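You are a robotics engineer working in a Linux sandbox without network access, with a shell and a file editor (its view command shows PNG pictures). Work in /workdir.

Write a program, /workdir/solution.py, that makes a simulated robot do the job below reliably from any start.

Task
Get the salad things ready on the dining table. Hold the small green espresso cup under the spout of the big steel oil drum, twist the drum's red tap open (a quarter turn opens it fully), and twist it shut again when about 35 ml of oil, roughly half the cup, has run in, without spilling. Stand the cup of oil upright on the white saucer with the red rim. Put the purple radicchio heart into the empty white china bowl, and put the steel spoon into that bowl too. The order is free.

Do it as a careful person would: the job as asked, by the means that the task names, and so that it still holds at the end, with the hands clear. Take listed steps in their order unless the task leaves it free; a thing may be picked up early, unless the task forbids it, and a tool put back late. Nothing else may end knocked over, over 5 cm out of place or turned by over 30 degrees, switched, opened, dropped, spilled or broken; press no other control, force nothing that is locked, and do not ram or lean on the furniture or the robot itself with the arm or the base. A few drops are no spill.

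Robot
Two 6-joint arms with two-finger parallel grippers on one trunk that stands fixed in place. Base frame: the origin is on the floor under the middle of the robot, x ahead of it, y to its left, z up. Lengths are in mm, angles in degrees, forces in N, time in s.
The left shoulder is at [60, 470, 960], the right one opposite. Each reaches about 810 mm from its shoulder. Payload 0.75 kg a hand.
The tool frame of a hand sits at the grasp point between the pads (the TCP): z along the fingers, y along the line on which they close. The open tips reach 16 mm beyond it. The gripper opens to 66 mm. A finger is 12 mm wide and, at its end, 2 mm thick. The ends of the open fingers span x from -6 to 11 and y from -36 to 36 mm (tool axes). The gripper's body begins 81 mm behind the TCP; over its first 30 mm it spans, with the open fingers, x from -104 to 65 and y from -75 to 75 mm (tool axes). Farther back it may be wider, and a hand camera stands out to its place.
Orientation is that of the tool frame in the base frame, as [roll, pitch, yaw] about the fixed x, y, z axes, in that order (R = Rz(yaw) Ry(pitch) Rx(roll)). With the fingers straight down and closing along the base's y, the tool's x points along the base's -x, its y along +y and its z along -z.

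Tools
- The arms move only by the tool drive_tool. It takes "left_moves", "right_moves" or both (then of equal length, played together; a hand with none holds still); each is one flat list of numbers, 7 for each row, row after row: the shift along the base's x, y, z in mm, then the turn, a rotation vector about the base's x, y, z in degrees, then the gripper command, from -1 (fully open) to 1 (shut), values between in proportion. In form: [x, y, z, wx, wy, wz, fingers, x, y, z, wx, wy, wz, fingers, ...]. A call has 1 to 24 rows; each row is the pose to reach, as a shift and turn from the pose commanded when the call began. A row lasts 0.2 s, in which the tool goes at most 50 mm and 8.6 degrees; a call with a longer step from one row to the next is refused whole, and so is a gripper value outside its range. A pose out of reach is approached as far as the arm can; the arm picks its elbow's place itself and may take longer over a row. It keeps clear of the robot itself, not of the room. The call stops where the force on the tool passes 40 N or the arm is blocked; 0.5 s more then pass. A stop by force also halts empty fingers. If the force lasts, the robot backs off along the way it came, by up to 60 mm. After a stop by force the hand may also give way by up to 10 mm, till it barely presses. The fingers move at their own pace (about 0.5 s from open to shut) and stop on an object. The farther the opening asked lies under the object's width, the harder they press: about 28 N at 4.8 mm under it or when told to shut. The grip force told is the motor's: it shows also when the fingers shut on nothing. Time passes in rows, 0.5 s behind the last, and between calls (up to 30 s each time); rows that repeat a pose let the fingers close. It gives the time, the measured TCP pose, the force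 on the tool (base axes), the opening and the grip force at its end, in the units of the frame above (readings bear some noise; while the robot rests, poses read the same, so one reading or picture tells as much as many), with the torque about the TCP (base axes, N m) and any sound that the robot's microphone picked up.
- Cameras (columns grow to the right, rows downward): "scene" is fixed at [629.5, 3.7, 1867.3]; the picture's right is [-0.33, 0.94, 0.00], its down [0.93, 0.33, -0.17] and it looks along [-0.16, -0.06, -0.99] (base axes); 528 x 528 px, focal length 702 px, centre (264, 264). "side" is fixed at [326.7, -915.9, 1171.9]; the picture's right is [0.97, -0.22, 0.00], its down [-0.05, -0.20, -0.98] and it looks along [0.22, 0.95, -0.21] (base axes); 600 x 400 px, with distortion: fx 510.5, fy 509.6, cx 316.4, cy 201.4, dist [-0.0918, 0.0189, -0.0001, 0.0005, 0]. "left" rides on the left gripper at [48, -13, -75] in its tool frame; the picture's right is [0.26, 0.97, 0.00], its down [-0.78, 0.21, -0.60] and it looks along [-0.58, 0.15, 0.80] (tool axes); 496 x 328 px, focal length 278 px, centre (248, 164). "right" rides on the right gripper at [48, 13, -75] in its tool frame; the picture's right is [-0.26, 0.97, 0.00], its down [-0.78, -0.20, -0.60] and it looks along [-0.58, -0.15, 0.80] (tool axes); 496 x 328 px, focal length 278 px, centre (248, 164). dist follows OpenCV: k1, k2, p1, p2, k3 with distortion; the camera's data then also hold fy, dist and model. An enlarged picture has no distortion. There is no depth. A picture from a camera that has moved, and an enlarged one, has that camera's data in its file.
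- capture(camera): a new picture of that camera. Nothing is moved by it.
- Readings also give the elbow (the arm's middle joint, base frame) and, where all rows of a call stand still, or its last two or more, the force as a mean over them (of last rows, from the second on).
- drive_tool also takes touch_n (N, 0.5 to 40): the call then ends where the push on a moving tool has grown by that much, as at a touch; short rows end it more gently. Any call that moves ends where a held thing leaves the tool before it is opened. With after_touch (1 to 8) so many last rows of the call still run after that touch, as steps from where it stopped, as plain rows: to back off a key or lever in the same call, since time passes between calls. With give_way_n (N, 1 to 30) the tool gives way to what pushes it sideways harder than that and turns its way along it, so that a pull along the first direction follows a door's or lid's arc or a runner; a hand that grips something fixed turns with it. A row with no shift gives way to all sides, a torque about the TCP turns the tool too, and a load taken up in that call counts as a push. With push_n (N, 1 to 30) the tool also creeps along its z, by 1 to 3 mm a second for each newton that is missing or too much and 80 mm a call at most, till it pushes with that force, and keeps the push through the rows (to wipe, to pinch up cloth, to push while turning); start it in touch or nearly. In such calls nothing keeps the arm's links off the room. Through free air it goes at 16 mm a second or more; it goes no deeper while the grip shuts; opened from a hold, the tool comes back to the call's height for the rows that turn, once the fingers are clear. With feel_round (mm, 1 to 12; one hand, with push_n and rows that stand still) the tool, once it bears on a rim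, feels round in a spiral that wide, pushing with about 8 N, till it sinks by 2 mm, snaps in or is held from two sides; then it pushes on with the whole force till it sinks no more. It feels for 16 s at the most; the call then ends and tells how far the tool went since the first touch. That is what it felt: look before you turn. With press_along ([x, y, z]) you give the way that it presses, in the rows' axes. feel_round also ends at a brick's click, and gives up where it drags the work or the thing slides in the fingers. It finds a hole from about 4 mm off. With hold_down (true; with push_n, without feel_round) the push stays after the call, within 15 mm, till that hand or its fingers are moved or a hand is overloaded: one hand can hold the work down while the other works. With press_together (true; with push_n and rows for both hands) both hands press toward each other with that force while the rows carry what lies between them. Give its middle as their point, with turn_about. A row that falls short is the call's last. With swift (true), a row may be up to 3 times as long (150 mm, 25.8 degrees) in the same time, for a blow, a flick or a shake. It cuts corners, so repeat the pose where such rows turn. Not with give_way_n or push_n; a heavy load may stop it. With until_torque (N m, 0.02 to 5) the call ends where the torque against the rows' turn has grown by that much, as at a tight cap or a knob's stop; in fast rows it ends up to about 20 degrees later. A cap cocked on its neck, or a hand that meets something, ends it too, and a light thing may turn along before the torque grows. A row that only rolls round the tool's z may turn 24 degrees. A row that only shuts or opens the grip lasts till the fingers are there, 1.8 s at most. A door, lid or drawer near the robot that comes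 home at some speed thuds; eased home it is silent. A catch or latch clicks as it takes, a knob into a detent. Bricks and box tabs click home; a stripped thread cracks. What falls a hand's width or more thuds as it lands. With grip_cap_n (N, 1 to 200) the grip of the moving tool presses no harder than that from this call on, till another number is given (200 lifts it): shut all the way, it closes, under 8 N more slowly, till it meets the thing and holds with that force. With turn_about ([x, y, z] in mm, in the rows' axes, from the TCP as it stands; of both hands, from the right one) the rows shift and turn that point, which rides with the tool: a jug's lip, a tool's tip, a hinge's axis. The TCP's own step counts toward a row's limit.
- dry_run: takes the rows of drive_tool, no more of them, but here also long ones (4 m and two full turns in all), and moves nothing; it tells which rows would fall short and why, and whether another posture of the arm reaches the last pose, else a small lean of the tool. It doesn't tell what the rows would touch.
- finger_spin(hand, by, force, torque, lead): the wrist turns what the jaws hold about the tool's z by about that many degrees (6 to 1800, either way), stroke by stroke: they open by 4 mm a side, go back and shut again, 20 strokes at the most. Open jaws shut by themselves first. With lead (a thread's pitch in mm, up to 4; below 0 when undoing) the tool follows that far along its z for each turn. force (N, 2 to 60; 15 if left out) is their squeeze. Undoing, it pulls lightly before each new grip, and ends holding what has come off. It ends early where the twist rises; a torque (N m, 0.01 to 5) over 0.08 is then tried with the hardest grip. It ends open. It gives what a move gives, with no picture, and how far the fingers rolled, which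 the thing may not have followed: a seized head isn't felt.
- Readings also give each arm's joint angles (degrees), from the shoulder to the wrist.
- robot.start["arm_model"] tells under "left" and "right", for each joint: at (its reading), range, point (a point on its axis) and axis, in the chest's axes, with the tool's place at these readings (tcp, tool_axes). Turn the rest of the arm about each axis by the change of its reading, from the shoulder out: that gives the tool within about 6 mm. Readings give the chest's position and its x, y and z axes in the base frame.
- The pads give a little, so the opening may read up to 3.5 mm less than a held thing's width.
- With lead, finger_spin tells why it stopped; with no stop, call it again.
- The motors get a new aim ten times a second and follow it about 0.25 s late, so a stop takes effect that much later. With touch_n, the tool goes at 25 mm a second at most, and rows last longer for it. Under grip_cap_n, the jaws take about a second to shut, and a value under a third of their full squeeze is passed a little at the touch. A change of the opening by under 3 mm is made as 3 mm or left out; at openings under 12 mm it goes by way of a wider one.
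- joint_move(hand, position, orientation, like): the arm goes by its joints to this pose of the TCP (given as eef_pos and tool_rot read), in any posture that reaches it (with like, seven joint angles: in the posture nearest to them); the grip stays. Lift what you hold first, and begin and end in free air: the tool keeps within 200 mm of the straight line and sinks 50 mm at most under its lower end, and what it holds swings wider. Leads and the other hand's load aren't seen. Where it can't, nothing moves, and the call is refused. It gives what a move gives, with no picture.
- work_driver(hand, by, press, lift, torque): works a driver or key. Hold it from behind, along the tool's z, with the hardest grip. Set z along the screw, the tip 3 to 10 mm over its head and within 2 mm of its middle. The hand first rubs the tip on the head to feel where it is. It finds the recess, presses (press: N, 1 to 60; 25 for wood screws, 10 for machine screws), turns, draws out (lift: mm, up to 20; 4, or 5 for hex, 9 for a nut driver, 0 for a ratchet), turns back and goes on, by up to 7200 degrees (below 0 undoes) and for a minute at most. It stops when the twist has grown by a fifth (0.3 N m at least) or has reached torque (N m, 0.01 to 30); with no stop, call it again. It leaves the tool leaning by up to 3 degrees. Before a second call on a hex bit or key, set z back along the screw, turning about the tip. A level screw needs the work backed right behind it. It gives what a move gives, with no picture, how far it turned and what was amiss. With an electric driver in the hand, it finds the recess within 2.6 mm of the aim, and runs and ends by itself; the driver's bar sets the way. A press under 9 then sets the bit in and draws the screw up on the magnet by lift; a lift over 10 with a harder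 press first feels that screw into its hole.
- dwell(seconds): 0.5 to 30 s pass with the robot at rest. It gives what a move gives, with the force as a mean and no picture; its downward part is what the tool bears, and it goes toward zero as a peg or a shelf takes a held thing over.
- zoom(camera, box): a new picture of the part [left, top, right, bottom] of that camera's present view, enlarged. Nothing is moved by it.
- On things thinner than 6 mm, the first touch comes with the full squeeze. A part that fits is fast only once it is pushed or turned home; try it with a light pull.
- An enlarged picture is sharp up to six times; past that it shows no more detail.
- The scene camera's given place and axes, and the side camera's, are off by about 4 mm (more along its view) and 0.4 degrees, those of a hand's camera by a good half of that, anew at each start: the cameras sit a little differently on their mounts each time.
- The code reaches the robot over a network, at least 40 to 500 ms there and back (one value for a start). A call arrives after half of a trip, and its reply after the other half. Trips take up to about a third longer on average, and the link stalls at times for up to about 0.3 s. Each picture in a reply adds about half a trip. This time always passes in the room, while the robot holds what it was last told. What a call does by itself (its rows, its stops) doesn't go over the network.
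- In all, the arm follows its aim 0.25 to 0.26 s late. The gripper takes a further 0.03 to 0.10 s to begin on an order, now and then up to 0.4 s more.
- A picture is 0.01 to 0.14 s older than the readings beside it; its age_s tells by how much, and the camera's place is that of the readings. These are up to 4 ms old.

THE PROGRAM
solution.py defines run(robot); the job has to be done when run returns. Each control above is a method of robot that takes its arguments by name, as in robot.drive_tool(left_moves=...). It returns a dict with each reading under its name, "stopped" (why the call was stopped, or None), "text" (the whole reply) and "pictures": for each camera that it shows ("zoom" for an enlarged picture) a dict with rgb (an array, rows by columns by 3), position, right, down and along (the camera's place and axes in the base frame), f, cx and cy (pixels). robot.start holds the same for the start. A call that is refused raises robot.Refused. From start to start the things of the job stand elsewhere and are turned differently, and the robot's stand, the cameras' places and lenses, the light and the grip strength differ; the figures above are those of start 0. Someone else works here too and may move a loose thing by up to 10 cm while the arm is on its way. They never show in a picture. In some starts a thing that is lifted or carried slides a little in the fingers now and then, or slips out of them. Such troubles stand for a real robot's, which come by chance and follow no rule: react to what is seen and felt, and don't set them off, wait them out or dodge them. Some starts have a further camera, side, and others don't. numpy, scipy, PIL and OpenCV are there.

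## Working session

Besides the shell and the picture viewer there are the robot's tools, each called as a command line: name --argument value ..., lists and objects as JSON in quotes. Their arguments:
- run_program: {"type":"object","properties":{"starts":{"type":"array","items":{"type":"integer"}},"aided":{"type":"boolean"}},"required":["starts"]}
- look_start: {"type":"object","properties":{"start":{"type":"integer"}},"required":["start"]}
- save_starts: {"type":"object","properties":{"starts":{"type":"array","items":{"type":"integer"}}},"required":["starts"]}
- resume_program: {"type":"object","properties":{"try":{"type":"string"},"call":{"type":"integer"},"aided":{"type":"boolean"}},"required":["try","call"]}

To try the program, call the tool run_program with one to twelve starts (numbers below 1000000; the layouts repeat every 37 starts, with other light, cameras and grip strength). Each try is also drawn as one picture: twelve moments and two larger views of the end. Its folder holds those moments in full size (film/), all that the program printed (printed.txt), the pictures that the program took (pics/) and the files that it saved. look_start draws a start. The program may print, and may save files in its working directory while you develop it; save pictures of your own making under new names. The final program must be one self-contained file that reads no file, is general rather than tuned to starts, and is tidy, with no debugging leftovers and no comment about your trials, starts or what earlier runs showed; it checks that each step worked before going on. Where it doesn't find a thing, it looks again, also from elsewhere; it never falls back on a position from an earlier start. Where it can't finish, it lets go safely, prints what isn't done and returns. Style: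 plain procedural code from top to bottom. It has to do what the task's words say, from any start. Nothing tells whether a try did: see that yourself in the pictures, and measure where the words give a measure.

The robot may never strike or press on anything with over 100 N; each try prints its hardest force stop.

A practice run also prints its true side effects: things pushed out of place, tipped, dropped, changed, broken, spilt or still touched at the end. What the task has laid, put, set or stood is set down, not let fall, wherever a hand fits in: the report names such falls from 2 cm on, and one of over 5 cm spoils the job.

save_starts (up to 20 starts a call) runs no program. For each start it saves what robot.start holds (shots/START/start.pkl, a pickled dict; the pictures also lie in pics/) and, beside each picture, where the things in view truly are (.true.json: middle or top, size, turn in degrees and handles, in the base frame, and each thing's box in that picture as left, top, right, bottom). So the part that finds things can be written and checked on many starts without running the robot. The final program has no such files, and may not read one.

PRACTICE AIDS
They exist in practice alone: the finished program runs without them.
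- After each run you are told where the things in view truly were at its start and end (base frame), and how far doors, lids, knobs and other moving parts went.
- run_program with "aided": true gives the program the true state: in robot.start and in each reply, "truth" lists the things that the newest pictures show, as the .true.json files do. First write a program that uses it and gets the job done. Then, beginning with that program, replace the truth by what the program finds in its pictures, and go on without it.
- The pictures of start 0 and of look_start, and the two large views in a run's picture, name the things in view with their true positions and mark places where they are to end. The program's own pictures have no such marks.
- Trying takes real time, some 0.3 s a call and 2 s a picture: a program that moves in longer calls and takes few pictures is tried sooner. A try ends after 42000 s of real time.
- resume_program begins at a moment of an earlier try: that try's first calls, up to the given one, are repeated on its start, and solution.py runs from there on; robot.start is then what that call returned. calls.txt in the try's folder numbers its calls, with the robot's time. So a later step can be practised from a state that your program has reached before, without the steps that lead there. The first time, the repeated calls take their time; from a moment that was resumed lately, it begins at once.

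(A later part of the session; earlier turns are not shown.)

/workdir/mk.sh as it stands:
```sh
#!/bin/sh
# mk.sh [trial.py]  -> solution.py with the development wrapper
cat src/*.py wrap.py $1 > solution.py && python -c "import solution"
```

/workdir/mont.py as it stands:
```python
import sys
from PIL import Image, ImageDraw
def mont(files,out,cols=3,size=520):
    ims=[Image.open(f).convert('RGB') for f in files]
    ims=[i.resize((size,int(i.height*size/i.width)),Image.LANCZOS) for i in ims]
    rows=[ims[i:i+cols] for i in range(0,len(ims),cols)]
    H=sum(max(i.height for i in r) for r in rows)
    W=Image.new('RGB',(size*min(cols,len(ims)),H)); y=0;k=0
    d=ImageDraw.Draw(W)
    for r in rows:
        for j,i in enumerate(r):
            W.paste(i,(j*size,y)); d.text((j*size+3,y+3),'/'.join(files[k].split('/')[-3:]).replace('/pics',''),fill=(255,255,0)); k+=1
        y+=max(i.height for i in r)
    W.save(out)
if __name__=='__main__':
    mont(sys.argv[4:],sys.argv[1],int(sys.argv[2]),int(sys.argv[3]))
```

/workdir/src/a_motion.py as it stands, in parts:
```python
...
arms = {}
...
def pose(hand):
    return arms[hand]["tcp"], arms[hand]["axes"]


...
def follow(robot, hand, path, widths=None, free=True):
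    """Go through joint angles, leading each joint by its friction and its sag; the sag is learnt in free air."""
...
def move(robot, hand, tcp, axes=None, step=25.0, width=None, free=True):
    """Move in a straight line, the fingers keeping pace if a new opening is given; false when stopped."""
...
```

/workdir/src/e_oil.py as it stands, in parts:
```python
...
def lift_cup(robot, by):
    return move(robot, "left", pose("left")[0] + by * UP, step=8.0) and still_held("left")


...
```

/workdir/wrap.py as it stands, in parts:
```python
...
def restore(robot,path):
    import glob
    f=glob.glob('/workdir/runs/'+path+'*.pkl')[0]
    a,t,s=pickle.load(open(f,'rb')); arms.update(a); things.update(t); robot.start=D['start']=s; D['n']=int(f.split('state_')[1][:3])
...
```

```bash
cd /workdir; cut -c1-235 runs/022_start7/printed.txt | sed -n '12,112p'; ls runs/022_start7
```

```text
[19 17s]   l 4 at [436.2 140.1 849.3] [-14.  33.   1.] err [-0.8  0.1  0.3] rot 0.4 gap 66.0 q [ 53.  26. 118.  69. -35. -41.] F [-9. 11.  4.] sag [1.3 0.6] 
[20 17s] near cup [464.2 133.6 819.8 138.    2.6   5.7] q0.95 true [467.8 126.2 816.  135.    0. ] err [-3.6  7.4  3.8]
[21 19s]   l 9 at [463.6 133.8 833. ] [-14.  36.   1.] err [-0.   0.4 -0.9] rot 0.3 gap 66.0 q [ 50.  31. 112.  73. -31. -47.] F [-10.  10.   5.] sag [1.3 0.6] 
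[22 22s] grip cup True 52.7 bias [-0.   7.2  3. ]
[23 24s]   l 7 at [464.4 133.4 859.8] [-13.  36.   1.] err [0.1 0.4 0.8] rot 0.2 gap 52.7 q [ 50.  27. 111.  80. -29. -56.] F [ -2.   1. -10.] sag [1.3 0.5] 
[24 28s]   l 14 at [548.5 112.1 855. ] [-34.  36.   1.] err [-1.7  0.7 -4. ] rot 0.2 gap 52.7 q [ 37.  35.  97.  25.  -6. -24.] F [-2.  1.  5.] sag [1.4 0.5] 
[25 29s]   l 5 at [548.2 112.5 839.6] [-34.  37.   1.] err [-0.3  0.4 -1.4] rot 0.4 gap 52.7 q [ 37.  37.  97.  17.  -7. -16.] F [-0. -1.  4.] sag [1.5 0.5] 
[26 31s]   l 7 at [549.7 111.9 834.7] [-34.  36.   1.] err [ 1.5 -0.6  3.1] rot 0.4 gap 52.7 q [ 37.  38.  96.  16.  -8. -15.] F [-14.   8.   9.] sag [1.5 0.5] 
[27 33s]   l 7 at [551.  110.4 834.7] [-35.  35.   1.] err [ 2.8 -2.1  9.1] rot 1.3 gap 52.7 q [ 37.  38.  96.  12.  -9. -11.] F [-6.  4.  8.] sag [1.5 0.5] 
[28 34s]   l 2 at [551.1 110.5 834.7] [-35.  35.   0.] err [0.1 0.1 0. ] rot 0.2 gap 52.4 q [ 37.  38.  96.  12.  -9. -11.] F [-8.  7.  4.] sag [1.5 0.5] 
[28 34s] touch True
[30 36s] top cup [552.5 106.7 816.    0.7] q1.02 true [554.6 108.  816.  115.    1. ] err [-2.1 -1.3  0. ]
[31 39s] grip cup True 52.4 bias [-0.1  1.9  3.7]
[32 40s]   l 4 at [551.3 110.1 840.8] [-35.  35.   1.] err [ 0.5  0.4 -0.9] rot 0.2 gap 52.4 q [ 37.  37.  96.  12.  -8. -12.] F [  7.  -5. -11.] sag [1.6 0.5] 
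[33 43s]   l 11 at [573.2  42.1 839.3] [-39.  34.   0.] err [-0.2  1.3 -2.6] rot 0.4 gap 52.4 q [ 40.  46.  79.  37.  -2. -37.] F [-14.   5.   9.] sag [1.7 0.8] 
[34 44s]   l 3 at [573.4  40.2 840.3] [-39.  34.   0.] err [ 0.2 -0.4  0.5] rot 0.4 gap 52.4 q [ 40.  46.  79.  42.  -1. -41.] F [-14.   5.   8.] sag [1.7 0.8] 
[35 46s]   l 2 at [572.1  38.5 840.2] [-39.  34.   0.] err [ 0.1 -2.9  2.5] rot 0.5 gap 52.4 q [ 40.  46.  79.  42.  -1. -41.] F [2. 1. 3.] sag [1.7 0.6] 
[36 46s]   l 2 at [571.7  38.6 839. ] [-39.  34.   0.] err [ 0.9 -1.   1.3] rot 0.2 gap 52.4 q [ 40.  46.  79.  42.  -1. -41.] F [1. 1. 2.] sag [1.7 0.4] 
[37 49s]   swivel l [ 1.4  5.  10.4 16.7 23.3 29.6 35.  38.6 40.  40. ] -> 37.7 at [595.   68.2 839.3] gap 52.4 dq [-3.25, -0.07, 0.0, 0.06, -1.51, 0.09, 1.43] F [-3. -0. -0.] tap -0.0 [608.0, 71.0, 902.0]
[38 49s] top cup [595.7  64.5 816.   -1. ] q1.00 true [597.1  62.8 823.  112.    2. ] err [-1.4  1.7 -7. ]
[38 49s] cup offset 6.6
[38 49s] slant [18. 30.]
[40 56s]   r 21 at [578.4 -34.9 943. ] [ 69.  27. 179.] err [-0.2 -1.  -1.2] rot 0.5 gap 66.0 q [31. 43. 68. 71. 35. 92.] F [-19. -12.   2.] sag [1.4 0.6] 
[41 58s]   r 3 at [578.9 -32.9 941.3] [ 69.  27. 179.] err [0.3 1.  2.1] rot 0.8 gap 66.0 q [31. 43. 67. 73. 36. 90.] F [-6. -4.  4.] sag [1.4 0.6] 
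[42 58s] near lever [615.2  65.2 910.5 221.4   1.   -0.9] q1.00 true [ 608.   71.  904. -135.    0.] err [ 7.2 -5.8  6.5]
[43 61s]   r 11 at [582.2  33.1 947.2] [ 61.  30. 180.] err [-0.4 -0.7 -1.5] rot 0.3 gap 55.1 q [ 39.  50.  51.  45.  28. 127.] F [-22. -17.   1.] sag [1.4 0.7] 
[44 61s] near lever [610.4  65.8 906.  223.2   2.4   0.2] q0.98 true [ 608.   71.  904. -135.    0.] err [ 2.4 -5.2  2. ]
[45 62s]   r 3 at [578.8  34.9 939. ] [ 61.  30. 180.] err [ 0.3  1.2 -5.1] rot 0.4 gap 55.1 q [ 39.  50.  53.  46.  27. 126.] F [24. 16. -5.] sag [1.8 0.5] 
[47 66s]   r 7 at [577.4  34.9 935.1] [ 61.  30. 180.] err [-0.4  0.   4. ] rot 0.5 gap 6.1 q [ 39.  50.  53.  47.  26. 124.] F [2. 0. 5.] sag [1.8 0.5] 
[48 68s]   r 8 at [577.4  35.5 928.9] [ 62.  30. 180.] err [-0.4  0.6  3.8] rot 0.5 gap 6.1 q [ 39.  51.  54.  49.  26. 122.] F [ 0. -0.  5.] sag [1.8 0.5] 
[49 70s]   r 7 at [577.4  35.7 924.1] [ 62.  30. 180.] err [-0.4  0.8  5. ] rot 0.7 gap 6.1 q [ 39.  51.  54.  50.  25. 120.] F [3. 2. 5.] sag [1.8 0.5] 
[50 72s]   r 8 at [578.2  35.3 920.6] [ 61.  30. 180.] err [0.4 0.4 7.5] rot 0.6 gap 6.1 q [ 39.  51.  54.  51.  25. 120.] F [5. 2. 5.] sag [1.8 0.5] 
[51 75s]   r 9 at [578.7  36.3 920.5] [ 61.  29. 180.] err [ 0.9  1.4 13.4] rot 1.4 gap 6.1 q [ 39.  51.  55.  53.  24. 118.] F [6. 5. 7.] sag [1.8 0.5] 
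[52 76s]   r 2 at [578.6  37.  921.4] [ 61.  29. 180.] err [-0.1  0.7  0.9] rot 0.1 gap 6.1 q [ 39.  51.  54.  53.  24. 118.] F [7. 6. 2.] sag [1.8 0.5] 
[52 76s] touch True
[53 77s]   r 5 at [578.5  36.6 929.3] [ 61.  29. 180.] err [-0.1 -0.4 -4.1] rot 0.5 gap 6.1 q [ 39.  51.  54.  50.  25. 121.] F [ 0. -1. -9.] sag [1.8 0.5] 
[53 77s] felt [610.2  66.8 901.4 223.1   0.    0. ] scene [607.8  66.8 904.  223.1   0.    0. ] true [ 608.   71.  904. -135.    0.    0.]
[54 79s]   r 7 at [555.6   7.2 930.5] [ 61.  30. 180.] err [-0.5  1.4  0.1] rot 0.3 gap 6.1 q [ 38.  43.  69.  63.  22. 107.] F [18. 13. -6.] sag [1.9 0.3] 
[55 79s] top cup [597.   65.7 816.   -0.9] q1.02 true [598.1  62.8 824.  112.    3. ] err [-1.1  2.9 -8. ]
[55 79s] cup offset 4.9
[56 81s]   r 6 at [557.2   4.9 911.7] [ 61.  29. 179.] err [ 1.1 -0.9  5.3] rot 0.7 gap 38.4 q [38. 44. 71. 71. 21. 98.] F [3. 1. 5.] sag [1.6 0.4] 
[57 82s]   r 2 at [555.    3.5 906.1] [ 61.  30. 180.] err [-0.   0.3 -0.3] rot 0.2 gap 38.4 q [38. 44. 71. 72. 21. 97.] F [3. 4. 5.] sag [1.6 0.5] 
[58 84s]   r 8 at [578.4  34.4 906.3] [ 61.  30. 180.] err [ 0.1 -0.4 -0.1] rot 0.4 gap 38.4 q [ 39.  52.  55.  53.  24. 118.] F [-19. -14.   4.] sag [1.6 0.4] 
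[59 86s]   swivel r [ 1.  11.5 19.  19. ] -> 2.0 at [576.9  35.8 904.6] gap 27.2 dq [0.26, 0.06, 0.0, 0.1, -0.56, -0.32, 0.5] F [-4. -9. -1.] tap -0.0 [607.0, 72.0, 902.0]
[60 89s]   swivel r [ -2.  -24.6 -42.4 -42.4 -42.4 -42.4 -42.4 -42.4 -42.4 -20.2   0.    9.5  17.   17. ] -> 1.6 at [577.   35.3 905.1] gap 26.9 dq [0.15, 0.05, 0.0, -0.04, -0.67, 0.11, 0.68] F [-2. -7. -0.] tap -0.0 [608.0, 72.0, 902.
[61 90s]   swivel r [-2. -2. -2.] -> 0.3 at [578.   34.4 905.6] gap 37.7 dq [0.03, 0.02, 0.0, -0.02, -0.43, 0.1, 0.15] F [-9. -6. -1.] tap 0.0 [608.0, 71.0, 902.0]
[62 92s]   r 8 at [556.2   5.5 903.4] [  62.   30. -180.] err [ 0.1 -0.3 -3. ] rot 0.4 gap 37.7 q [38. 45. 70. 71. 21. 98.] F [16. 12. -9.] sag [1.8 0.3] 
[63 94s]   r 7 at [580.1 -33.7 918.6] [ 69.  27. 180.] err [-0.9  0.3  2. ] rot 0.3 gap 63.9 q [31. 45. 68. 76. 34. 87.] F [-19. -10.   3.] sag [1.6 0.6] 
[63 94s] twist 6 True
[64 94s] top lever [607.2  66.9 904.  224.9] q1.00 true [ 609.   71.  904. -135.    0.] err [-1.8 -4.1  0. ]
[66 94s] near cup [608.6  64.6 824.1  -0.   -1.1  -6.5] q0.56 true [598.1  62.8 824.  112.    3. ] err [10.5  1.8  0.1]
[66 94s] OIL 8.7 [602.8  59.8 833.    0.    2.3   0.1] elev 46 {'name': 'espresso cup', 'centre': [594.0, 73.0, 824.0], 'size': [77.0, 55.0, 52.0], 'yaw': 112.0, 'tilt': 3, 'foot_top_z': [796.0, 852.0]}
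[67 94s] top cup [597.1  65.7 816.   -0.8] q1.02 true [598.1  62.8 824.  112.    3. ] err [-1.   2.9 -8. ]
[67 94s] cup offset 4.9
[68 98s]   r 10 at [557.    5.8 905.5] [  61.   30. -180.] err [ 0.9  0.  -0.9] rot 0.2 gap 38.1 q [38. 45. 70. 72. 21. 98.] F [ 4.  1. -3.] sag [1.6 0.6] 
[69 100s]   r 8 at [578.5  34.5 906.9] [  61.   30. -180.] err [ 0.2 -0.3  0.5] rot 0.1 gap 38.1 q [ 39.  52.  55.  54.  24. 117.] F [-19. -14.   4.] sag [1.5 0.6] 
[70 102s]   swivel r [ 1.  11.5 19.  19. ] -> 2.0 at [577.6  36.4 907.5] gap 26.9 dq [0.24, 0.03, 0.0, -0.11, -0.29, -0.27, 0.01] F [ 9. -1. -1.] tap -0.0 [608.0, 72.0, 903.0]
[71 106s]   swivel r [ -2.  -24.2 -41.7 -41.7 -41.7 -41.7 -41.7 -41.7 -41.7 -41.7 -41.7 -41.7 -41.7 -41.7 -41.7 -19.9  -0.    9.5  17.   17. ] -> 1.1 at [578.   35.6 907.5] gap 26.5 dq [0.09, 0.04, 0.0, -0.14, 0.05, 0.02, -0.42] F [ 5.
[72 107s]   swivel r [-2. -2. -2.] -> 0.0 at [578.8  34.8 908.5] gap 37.7 dq [-0.06, -0.03, 0.0, -0.08, 0.65, 0.08, -0.88] F [ 2.  0. -0.] tap 0.0 [609.0, 71.0, 902.0]
[73 110s]   r 8 at [556.    6.5 904.1] [  61.   30. -180.] err [-0.1  0.7 -2.3] rot 0.2 gap 37.7 q [38. 45. 70. 71. 21. 99.] F [18. 13. -8.] sag [1.7 0.5] 
[74 112s]   r 7 at [579.9 -34.  918.9] [ 69.  27. 180.] err [-1.1 -0.   2.3] rot 0.3 gap 63.6 q [31. 45. 68. 76. 35. 87.] F [-19.  -9.   3.] sag [1.4 0.7] 
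[74 112s] twist 12 True
[75 112s] top lever [607.4  66.7 904.  225. ] q1.00 true [ 609.   71.  904. -135.    0.] err [-1.6 -4.3  0. ]
[77 112s] near cup [601.8  55.  836.8  -0.   -0.3  -0.3] q0.78 true [598.1  63.8 824.  112.    3. ] err [ 3.6 -8.8 12.8]
[77 112s] OIL 27.2 [601.5  54.3 837.6  -0.   -0.3  -0.6] elev 44 {'name': 'espresso cup', 'centre': [594.0, 74.0, 824.0], 'size': [77.0, 55.0, 52.0], 'yaw': 112.0, 'tilt': 3, 'foot_top_z': [796.0, 853.0]}
[78 112s] top cup [597.1  65.9 816.   -0.7] q1.02 true [598.1  63.8 824.  112.    3. ] err [-1.   2.1 -8. ]
[78 112s] cup offset 4.7
[79 115s]   r 10 at [557.6   6.  905.1] [ 61.  30. 180.] err [ 1.5  0.2 -1.3] rot 0.3 gap 38.8 q [38. 45. 70. 71. 21. 99.] F [-1. -2.  1.] sag [1.4 0.7] 
[80 116s]   r 2 at [558.7   7.3 907.8] [ 61.  30. 180.] err [0.6 0.9 1.4] rot 0.2 gap 38.8 q [38. 45. 69. 70. 21. 99.] F [-10.  -9.  -0.] sag [1.4 0.5] 
[81 117s]   r 2 at [558.6   7.2 907.7] [ 61.  30. 180.] err [0.5 0.3 1.3] rot 0.2 gap 38.8 q [38. 45. 69. 70. 21. 99.] F [ 1.  0. -1.] sag [1.4 0.4] 
[82 119s]   r 8 at [578.6  34.3 903.3] [ 61.  30. 180.] err [ 0.3 -0.5 -3.1] rot 0.3 gap 38.8 q [ 39.  53.  55.  54.  23. 117.] F [-20. -15.   4.] sag [1.6 0.4] 
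[83 120s]   r 2 at [579.2  35.3 906.7] [ 61.  30. 180.] err [-0.4  0.2  0.3] rot 0.4 gap 38.8 q [ 39.  53.  54.  53.  24. 118.] F [-20. -14.   4.] sag [1.6 0.2] 
[84 122s]   swivel r [ 1.  11.5 19.  19. ] -> 1.8 at [578.1  36.8 906.4] gap 26.2 dq [0.24, -0.0, 0.0, 0.07, -0.31, -0.36, 0.18] F [11.  2. -0.] tap -0.0 [607.0, 72.0, 902.0]
[85 124s]   swivel r [ -2.2 -24.1 -41.4 -41.4 -41.4 -41.4 -41.4 -19.8  -0.2   9.3  16.8  16.8] -> 1.1 at [578.   35.7 905. ] gap 26.2 dq [0.15, -0.03, 0.0, 0.28, -0.24, -0.25, 0.26] F [ 8. -2. -1.] tap -0.0 [608.0, 72.0, 903.0]
[86 126s]   swivel r [-2.2 -2.2 -2.2] -> 1.5 at [577.4  35.6 904.3] gap 38.1 dq [0.23, -0.11, 0.0, 0.46, -0.73, -0.37, 0.67] F [-7. -3. -2.] tap 0.0 [609.0, 71.0, 902.0]
[87 128s]   r 8 at [556.    5.5 902.2] [ 61.  30. 180.] err [-0.1 -0.3 -4.2] rot 0.5 gap 38.1 q [38. 45. 70. 70. 21. 99.] F [18. 14. -8.] sag [1.7 0.3] 
[88 130s]   r 7 at [580.2 -34.  916.9] [ 69.  27. 180.] err [-0.8 -0.   0.3] rot 0.2 gap 63.6 q [31. 45. 68. 76. 35. 87.] F [-17.  -8.   4.] sag [1.6 0.5] 
[88 130s] twist 4 True
[89 130s] top lever [607.3  66.9 904.  225. ] q1.00 true [ 609.   71.  904. -135.    0.] err [-1.7 -4.1  0. ]
[91 130s] near cup [601.8  55.3 836.6   0.    0.2   0. ] q0.79 true [598.1  62.8 824.  112.    3. ] err [ 3.6 -7.5 12.6]
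[91 130s] OIL 32.6 [601.5  54.1 837.7  -0.   -0.   -0.4] elev 44 {'name': 'espresso cup', 'centre': [594.0, 73.0, 824.0], 'size': [77.0, 55.0, 52.0], 'yaw': 112.0, 'tilt': 3, 'foot_top_z': [796.0, 852.0]}
[92 133s]   r 8 at [564.2 -77.9 994.3] [ 69.  27. 180.] err [ 1.  -0.   0.7] rot 0.3 gap 63.6 q [27. 32. 76. 69. 39. 93.] F [17.  9. -5.] sag [1.6 0.5] 
[94 138s]   swivel l [ -1.4  -5.  -10.4 -16.7 -23.3 -29.6 -35.  -38.6 -40.  -40. ] -> -39.0 at [572.4  37.9 841.2] gap 52.4 dq [3.36, 0.07, 0.0, -0.18, 7.05, -0.01, -6.96] F [ 2. -0. -1.] tap 0.0 [609.0, 71.0, 902.0]
[95 138s] top saucer [375.   -0.8 803.1  -0.5] q1.00 true [374.   2. 803. 114.   0.] err [ 1.  -2.8  0.1]
[96 140s]   l 7 at [571.6  36.2 861.1] [-40.  33.  -0.] err [-0.6 -0.5 -3. ] rot 0.2 gap 52.4 q [ 40.  44.  79.  48.  -0. -48.] F [ 10.  -8. -14.] sag [1.9 0.4] 
[98 146s]   l 28 at [376.5   1.4 864. ] [-56.  35.   1.] err [ 2.7 -1.3  4.3] rot 0.5 gap 52.4 q [ 56.  28. 108.   1. -12.  -1.] F [ 10. -13.  -9.] sag [1.9 0.1] 
[99 146s] top saucer [374.7  -1.5 803.   -0.2] q1.01 true [374.   2. 803. 114.   0.] err [ 0.7 -3.5  0. ]
[100 148s]   l 4 at [375.6   2.2 855.8] [-56.  35.   1.] err [-0.9  0.8 -0.2] rot 0.2 gap 52.4 q [ 56.  29. 108.   2. -13.  -2.] F [ 1. -1.  4.] sag [1.8 0.3] 
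[101 150s]   l 7 at [375.    2.7 848.3] [-56.  35.   1.] err [-0.6  0.5  0.5] rot 0.1 gap 52.4 q [ 56.  30. 109.   1. -14.  -2.] F [-1. -2.  5.] sag [1.8 0.3] 
[102 152s]   l 6 at [375.4   2.6 843.2] [-56.  35.   1.] err [-0.2  0.4  1.4] rot 0.1 gap 52.4 q [ 56.  31. 109.   2. -15.  -2.] F [-4.  8.  6.] sag [1.8 0.3] 
[103 154s]   l 6 at [376.1   1.6 841.7] [-56.  34.   1.] err [ 0.5 -0.6  5.9] rot 0.5 gap 52.4 q [ 56.  32. 109.   1. -16.  -2.] F [-7.  9.  8.] sag [1.8 0.3] 
[104 155s]   l 2 at [376.5   1.6 841.8] [-55.  34.   1.] err [ 0.4 -0.   0.1] rot 0.2 gap 52.4 q [ 56.  32. 108.   2. -16.  -3.] F [-2.  6.  4.] sag [1.8 0.3] 
[104 155s] touch True
[106 158s]   l 7 at [358.1  27.  911.2] [-55.  33.   0.] err [ 0.2 -1.1  7.1] rot 0.7 gap 66.0 q [ 56.  18. 115.   4. -10.  -4.] F [  9. -12.  -7.] sag [1.8 0.3] 
[107 163s]   l 23 at [ 367.5  415.9 1070.1] [-10.  53.   0.] err [-2.7  0.6 10.2] rot 2.0 gap 66.0 q [ 10. -32. 125.  -0.  50.   0.] F [11. -2.  5.] sag [1.2 0.3] 
[108 163s] top saucer [374.9  -0.4 803.1  -0.6] q1.00 true [374.   2. 803. 114.   0.] err [ 0.9 -2.4  0.1]
[109 163s] top cup [376.9   1.3 816.    0.5] q0.95 true [380.6   0.  824.   93.    0. ] err [-3.7  1.2 -8. ]
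[109 163s] on saucer True [376.9   1.3 816.   90.    0.    0. ] {'name': 'espresso cup', 'centre': [380.0, 11.0, 824.0], 'size': [77.0, 55.0, 52.0], 'yaw': 93.0, 'tilt': 0, 'foot_top_z': [798.0, 850.0]}
[109 163s] end
calls.txt
film
film.png
k066_oil.pkl
k077_oil.pkl
k091_oil.pkl
o018_01_cup.png
o020_02_cup.png
o042_03_lever.png
o044_04_lever.png
o066_05_cup.png
o066_06_oil.png
o077_07_cup.png
o077_08_oil.png
o091_09_cup.png
o091_10_oil.png
pics
printed.txt
solution.py
state_022_pick_cup.pkl
state_031_stand_beside_spout.pkl
state_038_hold_under_spout.pkl
state_053_feel_lever.pkl
state_066_measure_oil.pkl
state_077_measure_oil.pkl
state_091_measure_oil.pkl
state_093_draw_oil.pkl
state_094_fill_cup.pkl
```

View /workdir/runs/022_start7/film.png

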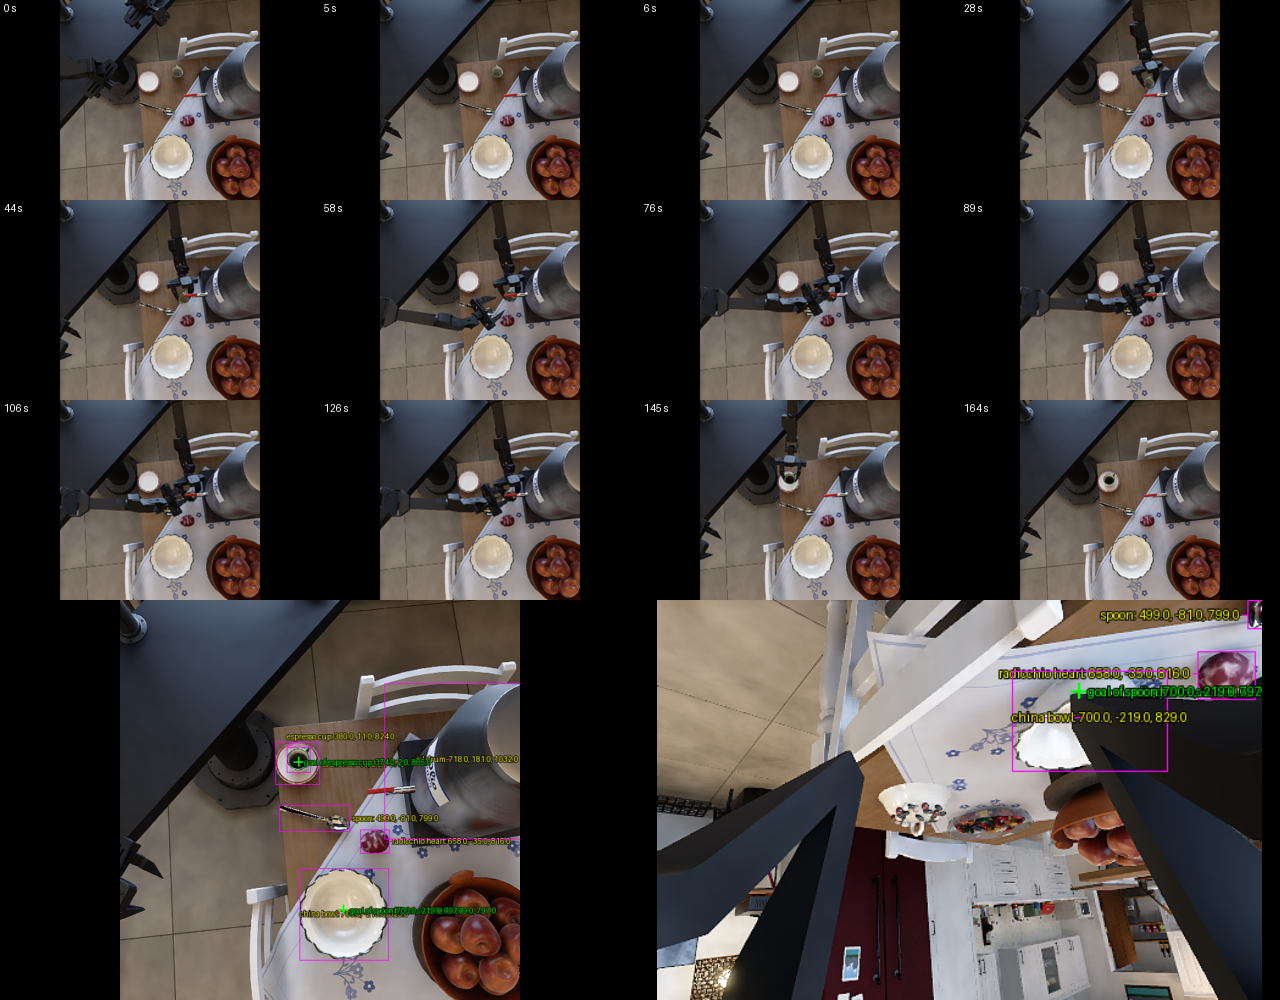

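```bash
cd /workdir; python mont.py /tmp/m.png 4 400 runs/022_start7/o04*.png runs/022_start7/o066*.png runs/022_start7/o077*.png runs/022_start7/o091*.png
```

```text
(no output)
```

View /tmp/m.png

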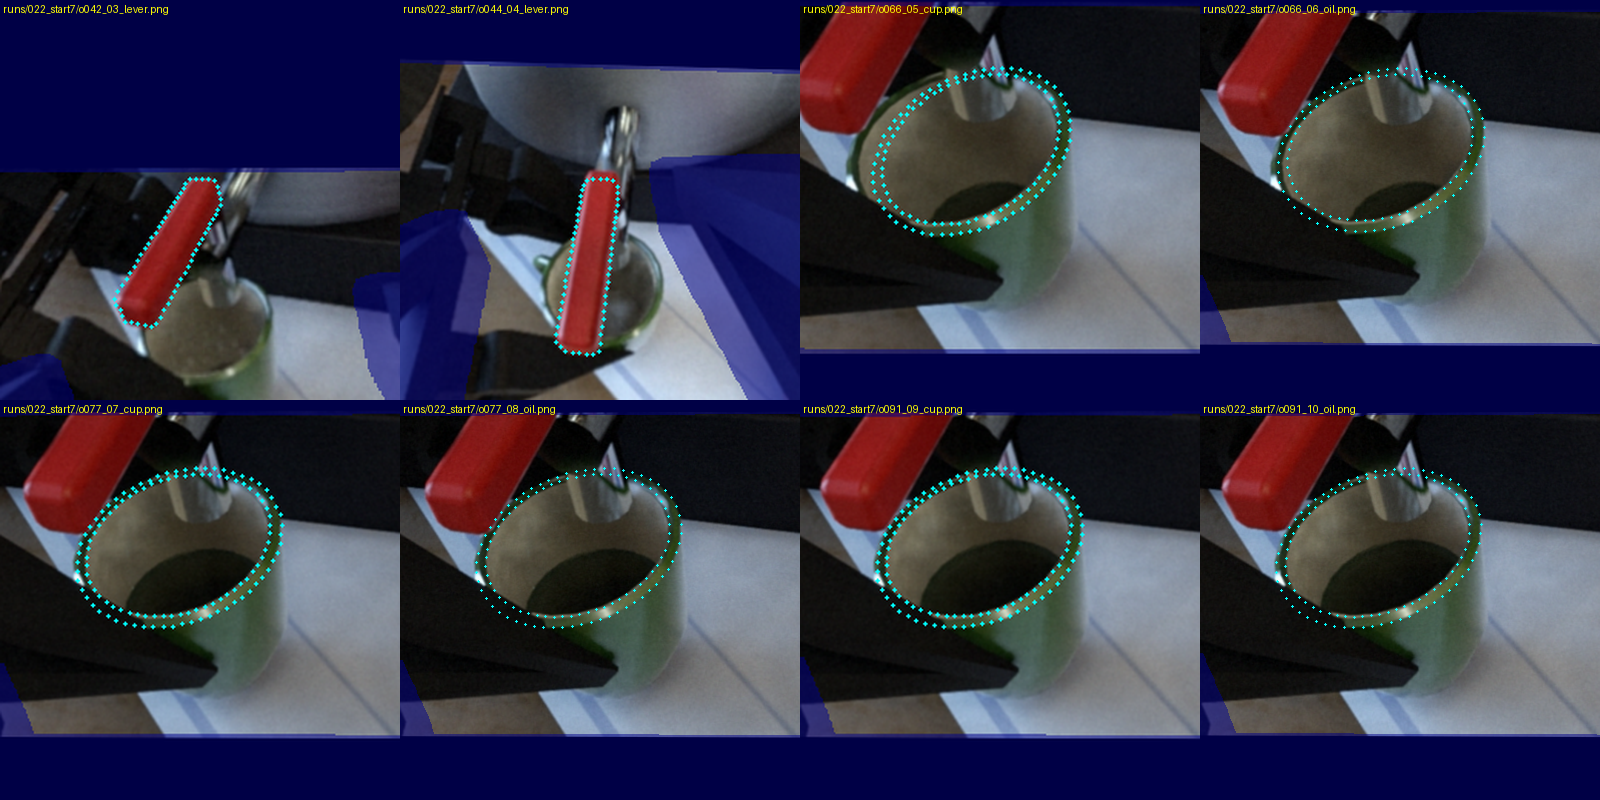

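```bash
cd /workdir; cat > tr4.py <<'E'
def pour_out(robot):
    lift_cup(robot,60.)
    t,R=pose('left'); move(robot,'left',t+[-110,-20,0],R)
    q=arms['left']['joints']; follow(robot,'left',[q+[0,0,0,0,0,0,k] for k in np.arange(5,170,5)*np.sign(-q[6])]); robot.dwell(seconds=10)
def trial(robot):
    restore(robot,'022_start7/state_094')
    pour_out(robot)
E
./mk.sh tr4.py; tail -20 runs/022_start7/calls.txt | head -8
```

```text
90 130.2 s capture
91 130.3 s zoom
92 132.8 s drive_tool
93 134.9 s joint_move
94 137.5 s drive_tool
95 137.6 s zoom
96 139.7 s drive_tool
97 145.2 s drive_tool
```

resume_program --try "022_start7" --call 94 --aided true

```text
start 7: the program ran to its end; ended at 162 s after 6 calls; force stops 0; side effects: my cup tipped; spilled 31 ml or g; my cup is still touched; something was spilt; picture: runs/023_start7/film.png
truly, at the start (base frame, mm): espresso cup middle [460.0, 134.0, 816.0], turned 135.0 degrees; saucer middle [374.0, 2.0, 797.0], turned 114.0 degrees; radicchio heart middle [658.0, -35.0, 816.0], turned 135.0 degrees; china bowl middle [700.0, -219.0, 829.0], turned 135.0 degrees; spoon middle [499.0, -81.0, 799.0], turned 23.0 degrees; oil tap middle [592.0, 54.0, 904.0], turned to 0.0 degrees (shut 0.0, open 90.0)
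truly, at the end (base frame, mm): espresso cup middle [477.0, 13.0, 914.0], turned -159.0 degrees; saucer middle [374.0, 2.0, 797.0], turned 114.0 degrees; radicchio heart middle [658.0, -35.0, 816.0], turned 135.0 degrees; china bowl middle [700.0, -219.0, 829.0], turned 135.0 degrees; spoon middle [499.0, -81.0, 799.0], turned 23.0 degrees; oil tap middle [592.0, 54.0, 904.0], turned to 0.0 degrees (shut 0.0, open 90.0); oil drum middle [718.0, 181.0, 1032.0], turned -45.0 degrees; board game box middle [743.0, 205.0, 816.0], turned 135.0 degrees; peach middle [905.0, -31.0, 918.0], turned 40.0 degrees; peach middle [899.0, -109.0, 915.0], turned -85.0 degrees
truly, parts that move: oil tap turns from 0 (shut) to 90 (open) degrees: 0 at the start, 0 to 0 on the way, 0 at the end
[95 141s]   l 14 at [570.7  38.7 890.6] [-39.  35.   0.] err [ -1.7   0.8 -10.6] rot 1.0 gap 52.4 q [40. 41. 78. -9.  6.  9.] F [  2.  -2. -13.] sag [2.1 0.5] 
[96 143s]   l 9 at [461.   16.6 896.5] [-40.  34.  -0.] err [ 0.3 -2.1  5.9] rot 0.7 gap 52.4 q [  52.   30.   96. -100.   10.  107.] F [ 12. -13. -10.] sag [2.1 0.3] 
[99 152s]   l 33 at [459.8  15.9 898.6] [-40.  34. 165.] err [-1.2 -0.7  2.1] rot 0.4 gap 52.4 q [  52.   30.   97. -101.   10.  -57.] F [  8. -11.  -9.] sag [2.1 0.5] 
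[100 162s] end
```

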